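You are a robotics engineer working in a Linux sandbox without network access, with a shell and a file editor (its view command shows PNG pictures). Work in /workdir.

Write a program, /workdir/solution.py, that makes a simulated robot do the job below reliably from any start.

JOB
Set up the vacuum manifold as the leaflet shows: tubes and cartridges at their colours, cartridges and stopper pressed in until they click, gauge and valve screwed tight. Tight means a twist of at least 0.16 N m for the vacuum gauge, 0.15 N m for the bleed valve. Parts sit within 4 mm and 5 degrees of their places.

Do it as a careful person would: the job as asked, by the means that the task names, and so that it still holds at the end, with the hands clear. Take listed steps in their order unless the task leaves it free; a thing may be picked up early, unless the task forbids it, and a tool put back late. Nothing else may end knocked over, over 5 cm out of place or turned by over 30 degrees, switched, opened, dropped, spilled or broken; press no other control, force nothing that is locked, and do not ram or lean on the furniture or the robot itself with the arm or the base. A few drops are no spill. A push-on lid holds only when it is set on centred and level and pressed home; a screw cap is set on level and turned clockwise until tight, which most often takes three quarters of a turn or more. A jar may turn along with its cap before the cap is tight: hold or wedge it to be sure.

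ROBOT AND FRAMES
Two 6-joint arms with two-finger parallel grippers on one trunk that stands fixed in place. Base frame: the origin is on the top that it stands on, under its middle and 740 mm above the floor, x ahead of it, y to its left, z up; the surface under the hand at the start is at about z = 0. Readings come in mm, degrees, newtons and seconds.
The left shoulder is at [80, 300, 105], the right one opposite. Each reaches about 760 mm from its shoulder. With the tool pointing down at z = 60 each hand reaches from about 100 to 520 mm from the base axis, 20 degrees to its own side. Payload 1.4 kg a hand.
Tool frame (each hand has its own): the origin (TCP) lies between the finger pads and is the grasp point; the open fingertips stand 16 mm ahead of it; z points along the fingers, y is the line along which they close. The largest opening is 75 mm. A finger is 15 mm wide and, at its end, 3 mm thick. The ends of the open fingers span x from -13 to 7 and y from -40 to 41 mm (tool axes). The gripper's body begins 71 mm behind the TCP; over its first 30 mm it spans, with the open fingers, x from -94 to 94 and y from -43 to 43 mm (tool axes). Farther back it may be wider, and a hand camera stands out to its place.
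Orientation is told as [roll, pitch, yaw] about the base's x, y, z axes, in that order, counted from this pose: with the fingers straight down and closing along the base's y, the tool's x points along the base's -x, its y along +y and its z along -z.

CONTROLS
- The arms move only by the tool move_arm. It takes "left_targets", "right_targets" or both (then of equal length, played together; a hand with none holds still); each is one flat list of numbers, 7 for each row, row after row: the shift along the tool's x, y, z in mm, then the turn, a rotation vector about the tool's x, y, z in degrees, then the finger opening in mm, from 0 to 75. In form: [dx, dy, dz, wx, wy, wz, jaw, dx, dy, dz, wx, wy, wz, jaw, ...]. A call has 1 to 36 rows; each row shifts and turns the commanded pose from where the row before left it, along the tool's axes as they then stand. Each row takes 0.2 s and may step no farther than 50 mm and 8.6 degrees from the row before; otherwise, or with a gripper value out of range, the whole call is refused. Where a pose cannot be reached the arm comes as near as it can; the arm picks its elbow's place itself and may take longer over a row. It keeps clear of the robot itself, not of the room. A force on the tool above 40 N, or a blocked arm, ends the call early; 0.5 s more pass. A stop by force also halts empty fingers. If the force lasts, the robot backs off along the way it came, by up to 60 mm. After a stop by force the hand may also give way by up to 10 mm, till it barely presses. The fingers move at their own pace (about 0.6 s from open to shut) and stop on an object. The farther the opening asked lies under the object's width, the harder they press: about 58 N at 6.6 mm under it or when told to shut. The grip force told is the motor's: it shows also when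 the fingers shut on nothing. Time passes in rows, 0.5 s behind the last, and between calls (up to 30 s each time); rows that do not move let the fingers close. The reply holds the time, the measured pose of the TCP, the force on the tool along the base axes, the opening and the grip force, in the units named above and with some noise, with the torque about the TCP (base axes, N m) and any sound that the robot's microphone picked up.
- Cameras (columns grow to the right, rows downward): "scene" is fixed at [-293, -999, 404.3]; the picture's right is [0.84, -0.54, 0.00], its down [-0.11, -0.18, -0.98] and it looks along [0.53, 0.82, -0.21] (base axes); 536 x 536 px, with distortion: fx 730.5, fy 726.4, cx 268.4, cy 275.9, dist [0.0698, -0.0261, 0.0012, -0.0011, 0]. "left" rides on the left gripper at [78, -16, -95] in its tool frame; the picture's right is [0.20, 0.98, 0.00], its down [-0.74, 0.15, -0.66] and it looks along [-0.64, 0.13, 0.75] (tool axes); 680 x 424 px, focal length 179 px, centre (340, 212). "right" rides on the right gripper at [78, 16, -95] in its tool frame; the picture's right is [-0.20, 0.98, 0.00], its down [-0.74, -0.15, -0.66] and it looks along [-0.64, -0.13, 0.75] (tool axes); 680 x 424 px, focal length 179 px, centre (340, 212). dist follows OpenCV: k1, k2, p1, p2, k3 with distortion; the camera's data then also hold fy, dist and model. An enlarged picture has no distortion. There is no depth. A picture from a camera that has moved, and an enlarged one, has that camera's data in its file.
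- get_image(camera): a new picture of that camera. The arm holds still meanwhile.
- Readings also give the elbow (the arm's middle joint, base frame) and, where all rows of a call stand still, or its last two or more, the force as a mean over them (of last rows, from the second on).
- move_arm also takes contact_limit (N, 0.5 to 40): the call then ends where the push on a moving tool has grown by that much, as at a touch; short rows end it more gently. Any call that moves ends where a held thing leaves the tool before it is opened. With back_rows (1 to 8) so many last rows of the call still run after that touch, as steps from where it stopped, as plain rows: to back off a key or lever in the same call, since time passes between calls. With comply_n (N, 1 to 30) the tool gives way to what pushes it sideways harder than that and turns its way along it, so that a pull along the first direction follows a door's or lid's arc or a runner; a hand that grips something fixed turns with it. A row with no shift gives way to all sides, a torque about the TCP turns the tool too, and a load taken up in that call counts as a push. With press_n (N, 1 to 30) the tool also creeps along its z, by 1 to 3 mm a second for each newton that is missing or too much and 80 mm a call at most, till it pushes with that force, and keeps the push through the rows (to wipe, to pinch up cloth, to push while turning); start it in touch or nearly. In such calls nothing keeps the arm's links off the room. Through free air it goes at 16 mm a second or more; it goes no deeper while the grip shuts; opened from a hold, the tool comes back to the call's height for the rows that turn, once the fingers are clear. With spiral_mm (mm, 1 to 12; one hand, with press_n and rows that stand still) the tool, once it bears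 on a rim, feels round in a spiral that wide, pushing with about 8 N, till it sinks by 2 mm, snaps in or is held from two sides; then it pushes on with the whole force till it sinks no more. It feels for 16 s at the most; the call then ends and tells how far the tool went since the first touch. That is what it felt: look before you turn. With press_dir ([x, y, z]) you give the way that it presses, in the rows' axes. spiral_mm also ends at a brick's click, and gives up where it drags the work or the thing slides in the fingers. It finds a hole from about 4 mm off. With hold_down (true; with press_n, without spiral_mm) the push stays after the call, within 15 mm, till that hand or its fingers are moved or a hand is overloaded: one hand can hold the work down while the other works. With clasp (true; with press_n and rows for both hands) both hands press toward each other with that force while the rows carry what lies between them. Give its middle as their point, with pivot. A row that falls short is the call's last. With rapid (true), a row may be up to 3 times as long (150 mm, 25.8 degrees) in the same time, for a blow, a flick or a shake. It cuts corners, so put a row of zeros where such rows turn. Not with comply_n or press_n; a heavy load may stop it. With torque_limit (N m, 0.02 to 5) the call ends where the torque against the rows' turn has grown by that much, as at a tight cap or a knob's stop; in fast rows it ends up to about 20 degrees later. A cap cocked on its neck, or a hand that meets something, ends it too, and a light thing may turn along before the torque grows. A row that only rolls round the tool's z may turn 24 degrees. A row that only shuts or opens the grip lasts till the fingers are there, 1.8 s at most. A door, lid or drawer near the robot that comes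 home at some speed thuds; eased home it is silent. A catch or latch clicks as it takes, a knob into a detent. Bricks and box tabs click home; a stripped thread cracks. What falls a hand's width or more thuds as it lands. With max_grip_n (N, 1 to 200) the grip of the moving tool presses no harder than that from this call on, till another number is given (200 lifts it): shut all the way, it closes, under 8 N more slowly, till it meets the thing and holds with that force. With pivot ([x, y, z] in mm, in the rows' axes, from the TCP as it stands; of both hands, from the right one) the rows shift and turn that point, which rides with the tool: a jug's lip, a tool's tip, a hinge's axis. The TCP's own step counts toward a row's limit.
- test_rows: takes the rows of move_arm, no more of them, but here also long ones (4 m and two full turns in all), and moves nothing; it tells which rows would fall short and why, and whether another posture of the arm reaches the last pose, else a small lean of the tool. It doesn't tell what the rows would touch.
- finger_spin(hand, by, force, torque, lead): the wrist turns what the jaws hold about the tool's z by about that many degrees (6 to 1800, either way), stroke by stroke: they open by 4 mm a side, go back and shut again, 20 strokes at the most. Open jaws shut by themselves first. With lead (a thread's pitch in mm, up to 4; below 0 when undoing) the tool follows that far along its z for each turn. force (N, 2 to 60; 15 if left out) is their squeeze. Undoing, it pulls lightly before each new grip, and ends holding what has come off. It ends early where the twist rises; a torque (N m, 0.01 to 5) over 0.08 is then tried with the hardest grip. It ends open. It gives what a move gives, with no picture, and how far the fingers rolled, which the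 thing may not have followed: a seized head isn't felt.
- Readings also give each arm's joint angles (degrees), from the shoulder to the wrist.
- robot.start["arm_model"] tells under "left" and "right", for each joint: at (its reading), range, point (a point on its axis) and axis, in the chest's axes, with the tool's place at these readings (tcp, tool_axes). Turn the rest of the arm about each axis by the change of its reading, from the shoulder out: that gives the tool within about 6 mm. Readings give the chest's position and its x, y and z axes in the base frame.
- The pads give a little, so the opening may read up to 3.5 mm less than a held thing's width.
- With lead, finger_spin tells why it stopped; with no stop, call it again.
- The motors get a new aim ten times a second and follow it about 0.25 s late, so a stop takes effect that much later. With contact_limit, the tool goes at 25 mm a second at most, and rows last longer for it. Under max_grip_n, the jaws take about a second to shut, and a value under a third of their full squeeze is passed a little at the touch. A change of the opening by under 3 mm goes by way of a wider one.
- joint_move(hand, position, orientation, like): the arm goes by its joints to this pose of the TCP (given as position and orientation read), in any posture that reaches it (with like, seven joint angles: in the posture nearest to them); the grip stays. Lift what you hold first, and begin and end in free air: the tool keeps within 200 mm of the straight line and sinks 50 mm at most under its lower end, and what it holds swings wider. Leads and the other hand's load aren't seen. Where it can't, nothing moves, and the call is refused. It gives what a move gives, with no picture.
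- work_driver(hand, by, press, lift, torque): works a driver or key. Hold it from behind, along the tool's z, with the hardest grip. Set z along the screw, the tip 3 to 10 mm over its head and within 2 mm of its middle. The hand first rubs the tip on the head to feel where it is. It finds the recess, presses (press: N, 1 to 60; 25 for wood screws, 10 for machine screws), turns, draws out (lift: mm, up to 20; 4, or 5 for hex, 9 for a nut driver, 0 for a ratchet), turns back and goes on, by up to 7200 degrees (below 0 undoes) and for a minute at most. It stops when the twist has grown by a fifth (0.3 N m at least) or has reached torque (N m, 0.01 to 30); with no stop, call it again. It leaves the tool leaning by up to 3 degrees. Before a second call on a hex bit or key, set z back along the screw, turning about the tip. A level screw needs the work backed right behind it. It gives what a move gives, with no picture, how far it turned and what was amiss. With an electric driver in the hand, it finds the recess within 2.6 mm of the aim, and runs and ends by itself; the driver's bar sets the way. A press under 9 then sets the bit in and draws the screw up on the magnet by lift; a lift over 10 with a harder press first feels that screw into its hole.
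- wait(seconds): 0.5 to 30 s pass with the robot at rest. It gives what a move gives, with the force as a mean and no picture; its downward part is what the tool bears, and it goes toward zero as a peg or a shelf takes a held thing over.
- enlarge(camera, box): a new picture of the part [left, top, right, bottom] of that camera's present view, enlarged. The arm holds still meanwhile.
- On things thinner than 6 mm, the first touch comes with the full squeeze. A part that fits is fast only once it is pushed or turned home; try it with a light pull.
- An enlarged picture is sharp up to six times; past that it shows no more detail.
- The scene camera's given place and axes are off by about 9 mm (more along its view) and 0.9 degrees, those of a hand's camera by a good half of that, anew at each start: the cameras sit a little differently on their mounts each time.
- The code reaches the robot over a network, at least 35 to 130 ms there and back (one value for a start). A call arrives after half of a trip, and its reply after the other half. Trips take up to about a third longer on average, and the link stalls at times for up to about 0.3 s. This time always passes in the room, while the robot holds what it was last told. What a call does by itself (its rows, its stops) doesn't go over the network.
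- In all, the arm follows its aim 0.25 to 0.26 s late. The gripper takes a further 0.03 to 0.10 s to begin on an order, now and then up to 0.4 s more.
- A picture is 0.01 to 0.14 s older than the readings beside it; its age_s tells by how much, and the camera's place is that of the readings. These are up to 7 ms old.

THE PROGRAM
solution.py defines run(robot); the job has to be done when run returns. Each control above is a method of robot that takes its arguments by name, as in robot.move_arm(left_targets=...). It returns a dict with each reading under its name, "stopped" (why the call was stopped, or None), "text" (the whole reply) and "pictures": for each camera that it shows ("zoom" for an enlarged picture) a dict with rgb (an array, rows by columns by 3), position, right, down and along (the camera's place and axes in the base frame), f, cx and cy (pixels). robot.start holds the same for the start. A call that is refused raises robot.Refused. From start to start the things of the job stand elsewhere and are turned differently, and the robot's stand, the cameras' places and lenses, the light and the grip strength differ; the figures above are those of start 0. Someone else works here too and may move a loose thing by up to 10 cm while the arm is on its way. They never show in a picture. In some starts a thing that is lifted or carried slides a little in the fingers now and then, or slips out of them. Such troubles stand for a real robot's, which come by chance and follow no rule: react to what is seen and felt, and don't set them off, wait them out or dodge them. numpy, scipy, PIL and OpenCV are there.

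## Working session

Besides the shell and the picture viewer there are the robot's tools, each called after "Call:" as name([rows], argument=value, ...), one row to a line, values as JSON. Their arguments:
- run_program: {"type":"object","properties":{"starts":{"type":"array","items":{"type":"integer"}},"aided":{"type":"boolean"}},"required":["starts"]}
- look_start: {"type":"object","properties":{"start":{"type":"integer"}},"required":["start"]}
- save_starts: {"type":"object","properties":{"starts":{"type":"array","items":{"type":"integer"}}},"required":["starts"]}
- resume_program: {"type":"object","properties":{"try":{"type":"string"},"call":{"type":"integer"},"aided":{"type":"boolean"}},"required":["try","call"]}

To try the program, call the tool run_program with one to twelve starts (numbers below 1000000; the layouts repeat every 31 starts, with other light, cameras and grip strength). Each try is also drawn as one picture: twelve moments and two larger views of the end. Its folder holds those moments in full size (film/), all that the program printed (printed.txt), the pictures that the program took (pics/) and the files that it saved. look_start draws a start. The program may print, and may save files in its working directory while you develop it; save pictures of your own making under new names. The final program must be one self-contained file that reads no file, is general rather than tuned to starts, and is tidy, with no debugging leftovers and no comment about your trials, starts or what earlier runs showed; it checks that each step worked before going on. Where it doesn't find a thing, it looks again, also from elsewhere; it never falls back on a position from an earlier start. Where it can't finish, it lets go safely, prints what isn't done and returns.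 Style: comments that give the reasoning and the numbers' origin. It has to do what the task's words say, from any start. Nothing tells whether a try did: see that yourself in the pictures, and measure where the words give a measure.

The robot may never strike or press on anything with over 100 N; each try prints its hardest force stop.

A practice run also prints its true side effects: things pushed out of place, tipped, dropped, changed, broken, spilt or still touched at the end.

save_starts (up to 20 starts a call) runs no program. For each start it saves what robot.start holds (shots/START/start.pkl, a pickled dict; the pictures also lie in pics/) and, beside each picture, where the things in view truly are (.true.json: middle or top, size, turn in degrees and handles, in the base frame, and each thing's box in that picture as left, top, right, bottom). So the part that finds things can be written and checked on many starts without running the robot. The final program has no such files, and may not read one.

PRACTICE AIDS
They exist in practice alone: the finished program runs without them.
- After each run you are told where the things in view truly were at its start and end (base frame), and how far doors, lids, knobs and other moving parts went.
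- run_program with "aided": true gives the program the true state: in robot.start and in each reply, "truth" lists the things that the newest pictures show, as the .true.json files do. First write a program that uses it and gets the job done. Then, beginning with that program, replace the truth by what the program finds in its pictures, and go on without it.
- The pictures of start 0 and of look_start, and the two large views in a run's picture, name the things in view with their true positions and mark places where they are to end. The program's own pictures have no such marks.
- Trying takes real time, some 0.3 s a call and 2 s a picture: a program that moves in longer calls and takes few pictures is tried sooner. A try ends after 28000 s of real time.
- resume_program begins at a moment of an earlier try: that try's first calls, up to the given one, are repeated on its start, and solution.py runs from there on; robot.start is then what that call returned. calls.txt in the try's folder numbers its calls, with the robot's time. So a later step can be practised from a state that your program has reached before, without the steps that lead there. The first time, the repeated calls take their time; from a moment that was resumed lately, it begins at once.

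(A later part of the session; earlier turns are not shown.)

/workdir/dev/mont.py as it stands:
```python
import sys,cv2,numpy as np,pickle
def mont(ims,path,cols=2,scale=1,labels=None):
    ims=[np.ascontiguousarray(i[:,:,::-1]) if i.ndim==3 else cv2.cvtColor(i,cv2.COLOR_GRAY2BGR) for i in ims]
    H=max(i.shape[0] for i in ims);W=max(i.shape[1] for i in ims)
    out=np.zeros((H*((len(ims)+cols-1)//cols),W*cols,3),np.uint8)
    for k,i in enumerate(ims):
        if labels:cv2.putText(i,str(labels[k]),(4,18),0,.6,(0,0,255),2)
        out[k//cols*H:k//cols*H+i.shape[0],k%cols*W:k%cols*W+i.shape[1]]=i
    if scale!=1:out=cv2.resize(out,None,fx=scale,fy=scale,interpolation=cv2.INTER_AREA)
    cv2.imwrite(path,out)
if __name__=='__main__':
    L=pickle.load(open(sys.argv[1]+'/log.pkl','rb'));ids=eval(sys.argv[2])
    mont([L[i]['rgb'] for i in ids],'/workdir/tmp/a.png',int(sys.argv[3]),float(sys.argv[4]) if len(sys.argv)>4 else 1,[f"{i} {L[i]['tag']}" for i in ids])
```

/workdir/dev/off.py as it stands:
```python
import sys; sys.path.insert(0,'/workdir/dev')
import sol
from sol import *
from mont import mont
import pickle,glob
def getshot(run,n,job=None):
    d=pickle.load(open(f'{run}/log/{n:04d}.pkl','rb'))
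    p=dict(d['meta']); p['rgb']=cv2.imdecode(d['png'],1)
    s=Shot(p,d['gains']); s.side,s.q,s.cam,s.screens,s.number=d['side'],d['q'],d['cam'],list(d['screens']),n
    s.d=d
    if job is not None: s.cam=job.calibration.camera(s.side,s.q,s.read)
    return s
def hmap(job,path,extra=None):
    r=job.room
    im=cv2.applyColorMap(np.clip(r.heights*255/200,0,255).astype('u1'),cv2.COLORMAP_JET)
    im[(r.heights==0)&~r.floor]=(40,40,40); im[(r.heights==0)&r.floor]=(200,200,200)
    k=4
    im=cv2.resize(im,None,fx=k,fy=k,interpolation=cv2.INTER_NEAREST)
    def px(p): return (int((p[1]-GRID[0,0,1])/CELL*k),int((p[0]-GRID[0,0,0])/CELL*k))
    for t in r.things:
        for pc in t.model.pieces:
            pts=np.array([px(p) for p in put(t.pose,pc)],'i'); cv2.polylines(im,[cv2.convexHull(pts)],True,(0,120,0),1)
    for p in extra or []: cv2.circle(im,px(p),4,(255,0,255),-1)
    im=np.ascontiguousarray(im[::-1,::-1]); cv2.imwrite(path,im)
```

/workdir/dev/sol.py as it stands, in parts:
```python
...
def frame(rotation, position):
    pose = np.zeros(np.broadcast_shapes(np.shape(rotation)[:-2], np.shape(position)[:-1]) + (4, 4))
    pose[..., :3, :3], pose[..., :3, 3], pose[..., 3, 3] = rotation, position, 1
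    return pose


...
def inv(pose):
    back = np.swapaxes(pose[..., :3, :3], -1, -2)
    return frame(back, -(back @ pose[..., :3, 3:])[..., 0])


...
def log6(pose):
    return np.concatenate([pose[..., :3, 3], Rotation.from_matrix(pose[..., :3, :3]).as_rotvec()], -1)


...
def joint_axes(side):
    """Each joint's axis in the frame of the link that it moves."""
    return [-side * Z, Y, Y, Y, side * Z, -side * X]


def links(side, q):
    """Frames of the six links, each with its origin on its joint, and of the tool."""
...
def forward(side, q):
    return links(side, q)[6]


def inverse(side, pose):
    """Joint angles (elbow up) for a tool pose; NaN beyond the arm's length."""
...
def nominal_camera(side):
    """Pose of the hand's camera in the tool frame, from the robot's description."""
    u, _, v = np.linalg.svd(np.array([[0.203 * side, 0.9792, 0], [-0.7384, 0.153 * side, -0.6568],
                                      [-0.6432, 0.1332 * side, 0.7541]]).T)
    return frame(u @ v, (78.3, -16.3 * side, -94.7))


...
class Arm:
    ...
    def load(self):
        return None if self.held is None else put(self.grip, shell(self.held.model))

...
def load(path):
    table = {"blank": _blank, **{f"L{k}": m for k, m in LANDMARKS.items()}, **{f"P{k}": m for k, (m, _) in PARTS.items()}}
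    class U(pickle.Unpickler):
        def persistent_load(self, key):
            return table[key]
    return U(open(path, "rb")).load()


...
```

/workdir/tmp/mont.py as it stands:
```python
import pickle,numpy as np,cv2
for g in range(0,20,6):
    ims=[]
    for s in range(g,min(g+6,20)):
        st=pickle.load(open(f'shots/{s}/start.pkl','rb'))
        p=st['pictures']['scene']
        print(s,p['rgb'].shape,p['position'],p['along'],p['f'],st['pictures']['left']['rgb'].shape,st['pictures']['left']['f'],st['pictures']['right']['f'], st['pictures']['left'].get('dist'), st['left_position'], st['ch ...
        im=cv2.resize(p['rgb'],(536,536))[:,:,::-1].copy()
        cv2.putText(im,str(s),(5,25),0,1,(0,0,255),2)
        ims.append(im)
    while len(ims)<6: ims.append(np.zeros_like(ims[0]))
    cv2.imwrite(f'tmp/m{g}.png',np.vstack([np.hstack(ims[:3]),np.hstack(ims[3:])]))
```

```bash
cd /workdir; cat runs/015_start10/say.txt | cut -c1-230
```

```text
[129] plan rack 0.8 hops 1 left slant 30 w 17.3
[130]    [184s r ] F [-0.4 -0.3 -1.7] T [-0.02, -0.04, 0.02] e [ 1.4  0.  -1.9] [-0.2 -0.5 -0.2] w 0.0 
[131]    [186s l ] F [-3.5  2.2 -3.3] T [-0.06, -0.02, 0.04] e [-1.4 -2.  -0.1] [-0.6 -0.1  0.3] w 0.0 
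[132]    late [0.6 0.3 1.1] [ 0.1 -0.  -0. ]
[132]   fit 94 tank g1.00 n139 p0.00 [322.8 104.3  -2.2]
[132] tank [322.7 104.2  -0.6] -91.11842728765868
[133]    [188s l ] F [ 3.1 -2.4  4. ] T [0.04, 0.03, 0.04] e [ 0.4 -0.3 -0.4] [-0.1  0.1  0.3] w 0.0 
[134]    late [0.5 0.3 0.8] [ 0.1  0.  -0. ]
[134]   fit 95 tank g0.99 n141 p0.00 [322.  102.4  -1.2]
[134] tank [322.3 103.2  -0.7] -91.17090644365425
[135]    [191s l ] F [-2.4  3.  -4.5] T [-0.02, -0.04, -0.05] e [-0.  -0.3  0.1] [-0.1  0.  -0.5] w 0.0 
[136]    late [0.5 0.6 1.3] [ 0.  -0.1 -0. ]
[136]   fit 96 tank g0.89 n179 p0.00 [319.8 105.7  -2.8]
[136] tank [322.1 104.3  -0.8] -91.45542473901409
[136] plan rack 0.8 hops 1 left slant 30 w 17.3
[137]    [195s l ] F [2.  0.1 2.4] T [-0.06, 0.08, -0.05] e [-0.3 -1.1  1.2] [-0.3  0.4 -0.3] w 33.0 
[138]    late [ 2.6 -1.3  0.2] [ 0. -0.  0.]
[138]   fit 97 rack g0.93 n626 p0.00 [221.4 432.2  -0.5]
[139]    [196s l ] F [ 1.1 -1.2  1.8] T [0.01, 0.05, 0.06] e [-1.1 -0.4  1.7] [-0.1  0.2  0.1] w 33.0 
[140]    [197s l ] F [ 0.4 -2.5  1.4] T [-0.02, 0.07, 0.11] e [-0.5 -0.3  1.8] [-0.1  0.2  0.1] w 33.0 
[141]    [198s l ] F [2.4 0.2 2.8] T [-0.02, 0.07, 0.05] e [-0.7  0.3  1.2] [-0.2  0.6  0.2] w 33.0 
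[142]    [199s l ] F [ 1.5 -0.4 -0.1] T [0.0, 0.06, 0.05] e [-0.4  0.   0.3] [-0.1  0.4  0.1] w 33.0 
[143]    [200s l ] F [ 0.   0.5 -1.8] T [0.03, 0.01, 0.01] e [-0.  -0.2 -0.3] [-0.   0.2  0.1] w 33.0 
[144]    [201s l ] F [ 2.2 -0.8  3.1] T [-0.01, 0.07, 0.07] e [-0.7 -0.4  1.8] [-0.   0.   0.2] w 33.0 
[145]    [202s l ] F [-1.4  0.2  0.3] T [-0.06, 0.01, 0.01] e [-0.3 -0.8  1.1] [-0.1  0.1  0.1] w 33.0 
[146]    [203s l ] F [-0.8 -0.8 -1.9] T [0.02, -0.01, 0.03] e [-0.1 -1.   0.6] [-0.2  0.3 -0. ] w 33.0 
[146]    at grasp [ 0.3 -0.2  0.4] F [-0.8 -0.8 -1.9]
[147]    [204s l max_g200] F [-0.9 -1.9 -0.5] T [0.03, 0.01, 0.04] e [-0.4 -0.4  0.2] [-0.2  0.4  0.1] w 17.1 
[147]    closed 17.1 of 17.3 F [-0.9 -1.9 -0.5] grip 52.5
[148]    [205s l ] F [-1.4 -2.4 -3.8] T [0.04, -0.03, 0.03] e [-0.4 -0.4 -0.8] [-0.3  0.5  0.2] w 17.1 
[149]    late [ 2.3 -1.2 -0.2] [ 0.1 -0.   0. ]
[149]   fit 98 held rack g0.93 n586 p0.00 [223.  431.3  12.7]
[149]    grip changed [-0.9 -1.1 -0.9] [ 0.2 -0.3  0. ]
[150]    [210s l ] F [-3.8  3.2 -5.9] T [-0.02, -0.09, 0.02] e [-0.9  0.5 -0.4] [0.1 0.3 0.3] w 17.1 
[151]    late [0.3 0.3 1. ] [ 0. -0.  0.]
[151]   fit 99 tank g1.00 n10 p0.00 [321.5 102.8  -0.7]
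[151]    seat seen False
[152]   fit 100 held rack g0.96 n585 p0.00 [323.4 105.5 132.8]
[152]    grip changed [-2.4  0.9  0.1] [-0.2 -0.  -0. ]
[152] signs [-1. -1.]
[153]    [212s l ] F [ 4.7 -2.3  3.5] T [0.05, 0.08, -0.09] e [-2.2  1.8 -1.5] [ 0.6  1.1 -0.3] w 17.1 
[153]    ease 5 -6 1 [-2.9 -3.5  0.8] [-1.1  0.6 -0.3]
[154]    [212s l ] F [ 2.3 -1.   1.6] T [0.08, 0.08, -0.03] e [-3.1  2.2 -1.9] [ 0.6  1.2 -0.5] w 17.1 
[155]    [213s l ] F [ 2.6 -1.1  0.8] T [0.05, 0.03, -0.08] e [-2.6  1.6 -2.1] [ 0.7  0.9 -0.8] w 17.1 
[156]    [214s l ] F [-2.   2.6 -5.3] T [0.01, -0.07, -0.05] e [-1.4  0.7 -1. ] [ 0.6  0.6 -0.4] w 17.1 
[157]    [216s l ] F [ 3.  -1.9  2. ] T [0.04, 0.02, -0.03] e [-2.6  2.  -1.6] [ 0.9  1.  -0.2] w 17.1 
[157]    ease 5 4 1 [-0.3 -1.   1.1] [-0.1  0.3  0.5]
[158]    [217s l ] F [ 2.7 -2.4  1.7] T [0.04, 0.0, 0.04] e [-2.4  1.1 -2. ] [ 0.9  1.  -0.2] w 17.1 
[158]    ease 2 4 1 [ 0.5 -0.9  0.6] [-0.1  0.3  0.5]
[159]    [219s l ] F [ 2.3 -2.5  0.8] T [0.07, -0.01, -0.03] e [-2.2  0.8 -1.6] [ 0.8  0.8 -0.2] w 17.1 
[159]    ease 0 4 1 [ 1.1 -0.5  0.6] [0.  0.1 0.6]
[160]    [220s l ] F [ 2.  -2.7  1.5] T [0.03, 0.0, 0.01] e [-1.5  0.6 -1.2] [ 0.7  0.7 -0. ] w 17.1 
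[160]    ease -2 4 1 [1.6 0.3 0.7] [0.1 0.1 0.7]
[161]    [222s l ] F [ 3.6 -2.6  2. ] T [0.08, 0.03, -0.06] e [-0.7 -0.2 -0.7] [ 0.5  0.6 -0. ] w 17.1 
[161]    ease -4 4 1 [2.6 1.3 0.7] [ 0.3 -0.1  0.7]
[162]    [224s l ] F [ 2.7 -3.   1.8] T [0.09, -0.03, -0.02] e [ 0.4 -1.2  0.6] [ 0.1 -0.1 -0. ] w 17.1 
[162]    ease -6 4 1 [4.4 3.5 0.5] [ 0.9 -0.5  0.7]
[163]    [225s l ] F [-2.7  1.7 -5.3] T [-0.07, -0.11, 0.01] e [-0.1 -0.1  0.2] [-0.2  0.1  0.1] w 17.1 
[163]    ease -5 5 0.5 [ 3.8  2.4 -0. ] [ 0.8 -0.7  0.9]
[164]    [227s l ] F [-1.4 -0.2 -2.9] T [-0.02, -0.12, 0.05] e [-0.5 -0.4  0.6] [-0.1  0.2  0.2] w 17.1 
[164]    ease -5 5 0 [4.1 1.7 0.5] [ 0.7 -0.7  1. ]
[165]    [228s l ] F [ 2.5 -1.7  1. ] T [0.06, 0.03, -0.03] e [-1.5  0.1  0.5] [0.1 0.4 0.1] w 17.1 
[165]    ease -4 9 0 [3.2 0.6 1. ] [ 0.5 -0.5  0.9]
[166]    [230s l ] F [-0.3 -0.4  0.9] T [0.06, 0.01, -0.01] e [-2.6  1.2 -0.4] [0.3 0.6 0.1] w 17.1 
[166]    ease -2 13 0 [ 1.8 -0.9  0.6] [ 0.2 -0.3  0.8]
[167]    [232s l ] F [-0.5  0.3  0.1] T [-0.01, 0.03, 0.02] e [-2.8  1.  -0.2] [0.4 0.7 0. ] w 17.1 
[167]    ease 0 20 0 [ 1.8 -1.1  1.1] [ 0.2 -0.2  0.8]
[168]    late [0.6 0.4 1.4] [ 0.1 -0.   0. ]
[168]   fit 101 held rack g0.95 n586 p0.00 [322.7 103.2  99.2]
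[168]    grip changed [0.6 0.5 1.4] [ 0.3 -0.1  0. ]
[169]    [233s l ] F [ 3.9 -1.9  2.8] T [0.07, 0.03, 0.0] e [-3.2  1.  -0.9] [ 0.2  0.9 -0.4] w 17.1 
[169]    ease 0 40 0 [ 1.8 -1.1  0.3] [-0.  -0.4  0.4]
[170]    [235s l ] F [ 2.6 -2.1  0.2] T [0.04, 0.05, -0.01] e [-2.7  1.4 -0.3] [ 0.2  0.8 -0.3] w 17.1 
[170]    ease 0 60 0 [ 1.4 -0.7  0.7] [ 0.1 -0.4  0.5]
[171]    [236s l ] F [ 1.4 -0.5  0.4] T [0.06, 0.04, -0.01] e [-2.2  0.3  0.3] [ 0.2  0.7 -0.3] w 17.1 
[171]    ease 0 80 0 [ 2.6 -0.   1.2] [ 0.2 -0.4  0.5]
[172]    [238s l ] F [0.9 1.2 0.4] T [0.04, 0.0, -0.03] e [-2.9  0.5  0.7] [ 0.1  0.7 -0.4] w 17.1 
[172]    ease 0 100 0 [ 2.4 -0.5  1.5] [ 0.2 -0.5  0.4]
[173]    [240s l ] F [0.4 0.4 0.4] T [0.03, 0.03, -0.02] e [-2.6  1.2  0.2] [ 0.1  0.7 -0.3] w 17.1 
[173]    ease 0 108 0 [ 1.8 -0.4  1. ] [ 0.2 -0.5  0.5]
[174]    [241s l ] F [-0.7 -0.1 -0.5] T [0.08, 0.05, -0.04] e [-2.4  0.6  0.7] [ 0.   0.6 -0.3] w 17.1 
[174]    ease 0 112 0 [ 2.4 -0.   1.3] [ 0.3 -0.5  0.5]
[175]    [243s l ] F [0.3 0.1 3.4] T [0.29, 0.29, 0.03] e [-2.7  0.5  1.2] [ 0.1  0.7 -0.3] w 17.1 
[175]    ease 0 114 0 [ 2.5 -0.5  2. ] [ 0.2 -0.5  0.5]
[176]    [244s l ] F [-2.8  1.2  3.3] T [0.38, 0.22, 0.11] e [-2.2  0.9  1.8] [ 0.4  0.6 -0.2] w 17.1 
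[176]    ease 0 116 0 [1.7 0.1 2.8] [ 0.3 -0.2  0.6]
[177]    [246s l ] F [ 1.  -2.7  9.5] T [0.31, 0.28, 0.03] e [-2.1  1.   3.4] [ 0.3  0.4 -0.2] w 17.1 
[177]    ease 0 118 0 [1.7 0.5 4.2] [ 0.5 -0.2  0.6]
[178]    late [0.3 0.5 1.1] [ 0.1 -0.   0. ]
[178]   fit 102 held rack g0.94 n585 p0.00 [322.9 103.7   6.7]
[178]    grip changed [-0.3  0.  -0.4] [-0.3  0.6  0.1]
[179]    [248s l ] F [-0.3 -0.2  1. ] T [-0.03, 0.01, 0.02] e [-2.2  0.8  4. ] [ 0.3  0.4 -0.4] w 33.0 
[180]    [250s l ] F [ 1.1  0.2 -2.9] T [-0.06, 0.01, -0.04] e [ 0.  -1.6 -0.1] [-0.1  0.  -0.3] w 33.0 
[181]    late [0.5 0.6 1.1] [-0. -0.  0.]
[181]   fit 103 rack g0.96 n626 p0.00 [322.1 102.3   7.4]
[181] rack in tank [2.1 0.6 8.3 0.  0.  0.3]
```

```bash
cd /workdir; cat >> dev/off.py <<'E'
def moves(run):
    out=[]
    with open(f'/workdir/runs/{run}/moves.pkl','rb') as f:
        while True:
            try: out.append(pickle.load(f))
            except EOFError: return out
E
cat > /tmp/a.py <<'E'
import sys; sys.path.insert(0,'/workdir/dev')
from off import *
np.set_printoptions(precision=2)
for run in ('013_start10','013_start0','013_start9','013_start15'):
  for side in (1,-1):
    A=[];B=[];Rr=[]
    for f in sorted(glob.glob(f'/workdir/runs/{run}/log/*.pkl')):
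        d=pickle.load(open(f,'rb'))
        if d['side']!=side: continue
        m=d['meta']; u,_,v=np.linalg.svd(np.array([m['right'],m['down'],m['along']]).T); cam=frame(u@v,m['position'])
        T=forward(side,d['q'])
        A.append(np.c_[T[:3,:3],np.eye(3)]);B.append(cam[:3,3]-T[:3,3]); Rr.append(np.degrees(log6(inv(nominal_camera(side))@inv(T)@cam)[3:]))
    A=np.vstack(A);B=np.concatenate(B); x=np.linalg.lstsq(A,B,rcond=None)[0]
    print(run,side,x,'rms',(A@x-B).std().round(2),'rot',np.mean(Rr,0),np.std(Rr,0))
M=moves('015_start10')
for m in M[::6]: print(m['call'],m['side'],(m['read']-forward(m['side'],m['q']))[:3,3],np.degrees(log6(m['read']@inv(forward(m['side'],m['q'])))[3:]))
E
python3 /tmp/a.py; cat shots/10/pics/000_left.json
```

```text
013_start10 1 [ 77.96 -16.2  -95.     1.85  -0.68  -0.32] rms 0.22 rot [ 0.04  0.02 -0.05] [0.07 0.04 0.05]
013_start10 -1 [ 77.77  16.   -94.79  -0.53  -0.77  -0.15] rms 0.23 rot [ 0.01  0.01 -0.07] [0.05 0.05 0.06]
013_start0 1 [ 77.74 -16.12 -94.79   0.88  -1.66  -0.06] rms 0.21 rot [ 0.02 -0.03  0.01] [0.06 0.07 0.06]
013_start0 -1 [ 77.97  16.09 -95.06  -0.83  -0.22  -0.28] rms 0.25 rot [0.02 0.04 0.01] [0.05 0.09 0.06]
013_start9 1 [ 77.93 -16.21 -95.11   1.52  -0.47  -0.23] rms 0.22 rot [ 0.04 -0.    0.04] [0.04 0.06 0.06]
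013_start9 -1 [ 77.85  16.18 -94.87  -0.31  -0.53  -0.02] rms 0.23 rot [ 0.02 -0.01  0.04] [0.07 0.06 0.06]
013_start15 1 [ 77.9  -16.16 -94.77  -1.53  -1.07  -0.12] rms 0.21 rot [ 0.01 -0.02  0.01] [0.06 0.08 0.06]
013_start15 -1 [ 77.98  16.06 -94.93  -0.33   0.91  -0.3 ] rms 0.18 rot [0.03 0.   0.  ] [0.04 0.08 0.04]
130 -1 [0.07 0.18 0.21] [-0.09 -0.02  0.04]
140 1 [ 0.29 -0.15  0.08] [ 0.01  0.   -0.  ]
146 1 [-0.2  -0.04 -0.07] [-0.05  0.03 -0.01]
155 1 [ 0.34 -0.18 -0.03] [-0.05  0.04  0.01]
161 1 [-0.05  0.41  0.16] [ 0.   -0.    0.11]
167 1 [-0.13  0.21  0.24] [ 0.01 -0.    0.08]
174 1 [ 0.14 -0.04  0.03] [-0.07 -0.05  0.01]
{"position": [322.7, 280.6, 227.8], "right": [-0.2089, 0.9779, -0.0054], "down": [0.7354, 0.1607, 0.6583], "along": [0.6446, 0.1336, -0.7527], "f": 179.3, "cx": 340.0, "cy": 212.0, "age_s": 0.023}
```

```bash
cd /workdir; cat > /tmp/a.py <<'E'
import sys; sys.path.insert(0,'/workdir/dev')
from off import *
np.set_printoptions(precision=2)
M=[m for m in moves('015_start10') if m['side']==1]
D=[];T=[]
for m in M:
    fr=links(1,m['q']); p=fr[6][:3,3]
    tau=[ (f[:3,:3]@a)@(m['torque']+np.cross((p-f[:3,3])/1000,m['force'])) for f,a in zip(fr,joint_axes(1))]
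    dq=inverse(1,m['read'])-inverse(1,m['command'])
    D.append(dq);T.append(tau)
    print(m['call'],dq,np.array(tau))
D=np.array(D);T=np.array(T)
for j in range(6):
    a=np.polyfit(np.radians(D[:,j]),T[:,j],1); print(j,a,np.corrcoef(D[:,j],T[:,j])[0,1].round(2))
E
python3 /tmp/a.py
```

```text
131 [ 0.27 -0.37  0.51 -0.42 -0.12  0.68] [ 0.01  0.33  1.32  1.15 -0.09  0.  ]
133 [-0.01  0.15 -0.08  0.03  0.04  0.32] [ 0.21 -0.54 -1.59 -1.16 -0.05  0.09]
135 [-0.07 -0.12  0.16 -0.25 -0.35 -0.51] [-0.11  0.91  1.74  1.17 -0.04 -0.14]
137 [ 0.18  0.28 -0.53  0.7  -0.11 -0.13] [ 0.29 -0.29 -1.01 -0.46 -0.12  0.  ]
139 [-0.09 -0.04 -0.43  0.67 -0.02  0.01] [ 0.27 -0.28 -0.59 -0.15 -0.15  0.08]
140 [ 0.08  0.14 -0.55  0.71  0.12  0.18] [ 0.34 -0.2  -0.15  0.21 -0.27  0.11]
141 [-0.09  0.54 -0.68  0.78  0.13  0.08] [ 0.25 -0.45 -1.29 -0.6  -0.08  0.11]
142 [ 0.03  0.34 -0.33  0.43  0.14  0.13] [ 0.22  0.07 -0.16 -0.19 -0.15  0.08]
143 [ 0.14  0.17 -0.05  0.11  0.15  0.16] [-0.09  0.33  0.5   0.04  0.04 -0.  ]
144 [ 0.   -0.13 -0.37  0.62  0.06  0.25] [ 0.39 -0.56 -1.26 -0.46 -0.18  0.13]
145 [ 0.16  0.03 -0.33  0.57  0.08  0.26] [-0.25 -0.    0.21  0.27  0.14 -0.05]
146 [ 0.2   0.18 -0.33  0.54  0.03  0.16] [-0.02  0.37  0.85  0.36 -0.06  0.01]
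147 [ 0.08  0.29 -0.3   0.46  0.11  0.16] [ 0.14  0.11  0.6   0.44 -0.13  0.01]
148 [ 0.1   0.44 -0.18  0.35  0.14  0.23] [ 0.15  0.71  1.73  0.77 -0.26  0.01]
150 [ 0.    0.08 -0.1   0.39  0.06  0.37] [-0.22  1.2   2.46  1.5   0.05 -0.08]
153 [-0.16  0.43 -0.55  1.29 -0.36 -0.27] [-0.15 -0.39 -1.82 -1.38  0.12 -0.04]
154 [-0.2   0.24 -0.32  1.3  -0.59 -0.49] [-0.12 -0.1  -0.78 -0.59  0.1  -0.04]
155 [-0.1   0.12 -0.04  0.85 -0.48 -0.72] [-0.1   0.13 -0.61 -0.63  0.07 -0.07]
156 [ 0.01  0.3  -0.35  0.77 -0.16 -0.38] [-0.3   1.24  2.2   1.19  0.09 -0.15]
157 [ 0.01  0.44 -0.54  1.41 -0.05 -0.24] [-0.   -0.2  -1.18 -0.94  0.05  0.01]
158 [ 0.13  0.54 -0.54  1.32  0.01 -0.14] [ 0.12 -0.11 -1.1  -0.94 -0.    0.08]
159 [ 0.17  0.44 -0.46  1.13  0.07 -0.07] [ 0.29  0.16 -0.75 -0.79 -0.09  0.02]
160 [ 0.12  0.52 -0.57  1.05  0.1   0.03] [ 0.36 -0.08 -0.98 -0.85 -0.14  0.09]
161 [ 0.16  0.57 -0.62  0.84  0.15  0.09] [ 0.12 -0.04 -1.28 -1.11  0.01 -0.02]
162 [ 0.19  0.24 -0.33  0.09  0.14  0.08] [ 0.34 -0.07 -1.18 -1.03 -0.07  0.03]
163 [-0.06  0.03 -0.08  0.08 -0.14  0.16] [ 0.01  1.17  2.13  1.07 -0.08 -0.02]
164 [ 0.02  0.13 -0.32  0.34 -0.08  0.31] [ 0.26  0.7   0.99  0.35 -0.13  0.06]
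165 [ 0.1   0.11 -0.36  0.66 -0.02  0.26] [ 0.05  0.04 -0.76 -0.72  0.02 -0.  ]
166 [ 0.03  0.03 -0.16  0.84 -0.11  0.16] [ 0.18 -0.24 -0.24 -0.02 -0.04 -0.02]
167 [ 0.09  0.15 -0.38  1.07 -0.07  0.16] [-0.01 -0.06  0.09  0.15 -0.02  0.02]
169 [-0.05  0.05 -0.13  0.9  -0.53 -0.18] [-0.2  -0.54 -1.68 -1.13  0.18  0.01]
170 [-0.13 -0.01 -0.17  0.91 -0.49 -0.19] [ 0.11  0.16 -0.72 -0.73 -0.05  0.04]
171 [ 0.    0.14 -0.43  0.94 -0.39 -0.08] [-0.11 -0.02 -0.4  -0.29  0.08 -0.03]
172 [-0.01 -0.07 -0.31  0.98 -0.54 -0.19] [-0.48 -0.1  -0.11 -0.01  0.27 -0.11]
173 [-0.13 -0.12 -0.16  0.87 -0.55 -0.21] [-0.17 -0.09 -0.11 -0.01  0.09 -0.05]
174 [-0.05 -0.1  -0.26  0.88 -0.47 -0.15] [ 0.2   0.25  0.38  0.24 -0.08 -0.06]
175 [-0.03 -0.08 -0.42  1.12 -0.5  -0.11] [-0.11 -0.68 -0.75  0.11  0.16 -0.09]
176 [ 0.08 -0.01 -0.6   1.27 -0.08 -0.1 ] [ 0.08 -0.63  0.13  0.84  0.16 -0.09]
177 [ 0.09 -0.23 -0.7   1.39 -0.01 -0.12] [ 0.55 -2.64 -3.34 -0.87 -0.04  0.01]
179 [ 0.07 -0.28 -0.77  1.47 -0.16 -0.24] [ 0.09 -0.33 -0.3  -0.06 -0.06  0.04]
180 [ 0.17  0.17 -0.13 -0.09 -0.13 -0.12] [-0.22  0.88  0.76  0.03  0.02 -0.02]
0 [27.08  0.04] 0.24
1 [26.51 -0.06] 0.17
2 [151.91   0.66] 0.54
3 [-41.13   0.39] -0.45
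4 [-16.59  -0.05] -0.58
5 [6.29 0.  ] 0.45
```

```bash
cd /workdir; cat > /tmp/a.py <<'E'
import sys; sys.path.insert(0,'/workdir/dev')
from off import *
ims=[]
for n,box in ((100,(230,130,470,424)),(101,(230,20,470,424))):
    s=getshot('runs/014_start10',n); ims.append(cv2.resize(s.rgb[box[1]:box[3],box[0]:box[2]],None,fx=2.4,fy=2.4,interpolation=cv2.INTER_CUBIC))
mont(ims,'/tmp/w/m.png',2)
E
python3 /tmp/a.py; grep -h tube runs/013_start*/say.txt | head -30
```

```text
[125]   fit 98 ('tube', 'red') g0.85 n218 p1.00 [ 477.9 -121.9    4.8]
[125]   fit 98 ('tube', 'yellow') g0.88 n193 p1.00 [ 480.7 -209.8    5. ]
[125]   fit 98 ('tube', 'green') g0.76 n217 p1.00 [474.  -33.5   5. ]
[125]   fit 98 ('tube', 'blue') g0.86 n217 p0.80 [ 479.5 -165.7    4.9]
[125]   fit 98 ('tube', 'purple') g0.85 n217 p1.00 [476.1 -77.5   4.7]
[99]   fit 78 ('tube', 'red') g0.86 n218 p1.00 [ 447.9 -179.3    4.5]
[99]   fit 78 ('tube', 'green') g0.81 n217 p1.00 [443.8 -91.2   4.2]
[99]   fit 78 ('tube', 'blue') g0.82 n217 p0.60 [ 449.7 -222.8    4.5]
[99]   fit 78 ('tube', 'purple') g0.86 n217 p1.00 [ 446.5 -135.3    4.1]
[101]   fit 79 ('tube', 'yellow') g0.81 n114 p1.00 [ 452.  -273.1    4.7]
[106]   fit 78 ('tube', 'red') g0.78 n217 p1.00 [397.7 278.9   4.6]
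[106]   fit 78 ('tube', 'green') g0.74 n216 p1.00 [398.8 367.    4.7]
[106]   fit 78 ('tube', 'blue') g0.73 n179 p0.87 [397.  235.2   4.7]
[106]   fit 78 ('tube', 'purple') g0.75 n218 p1.00 [397.9 322.9   4.7]
[108]   fit 79 ('tube', 'yellow') g0.79 n207 p1.00 [397.  191.4   4.3]
[107]   fit 86 ('tube', 'red') g0.89 n217 p1.00 [511.5 -73.8   4.3]
[107]   fit 86 ('tube', 'yellow') g0.88 n217 p1.00 [ 504.2 -162.2    4.4]
[107]   fit 86 ('tube', 'blue') g0.89 n218 p1.00 [ 507.9 -118.1    4.3]
[107]   fit 86 ('tube', 'purple') g0.84 n218 p1.00 [515.  -29.9   4.3]
[109]   fit 87 ('tube', 'green') g0.74 n221 p1.00 [514.3  18.7   7.1]
```

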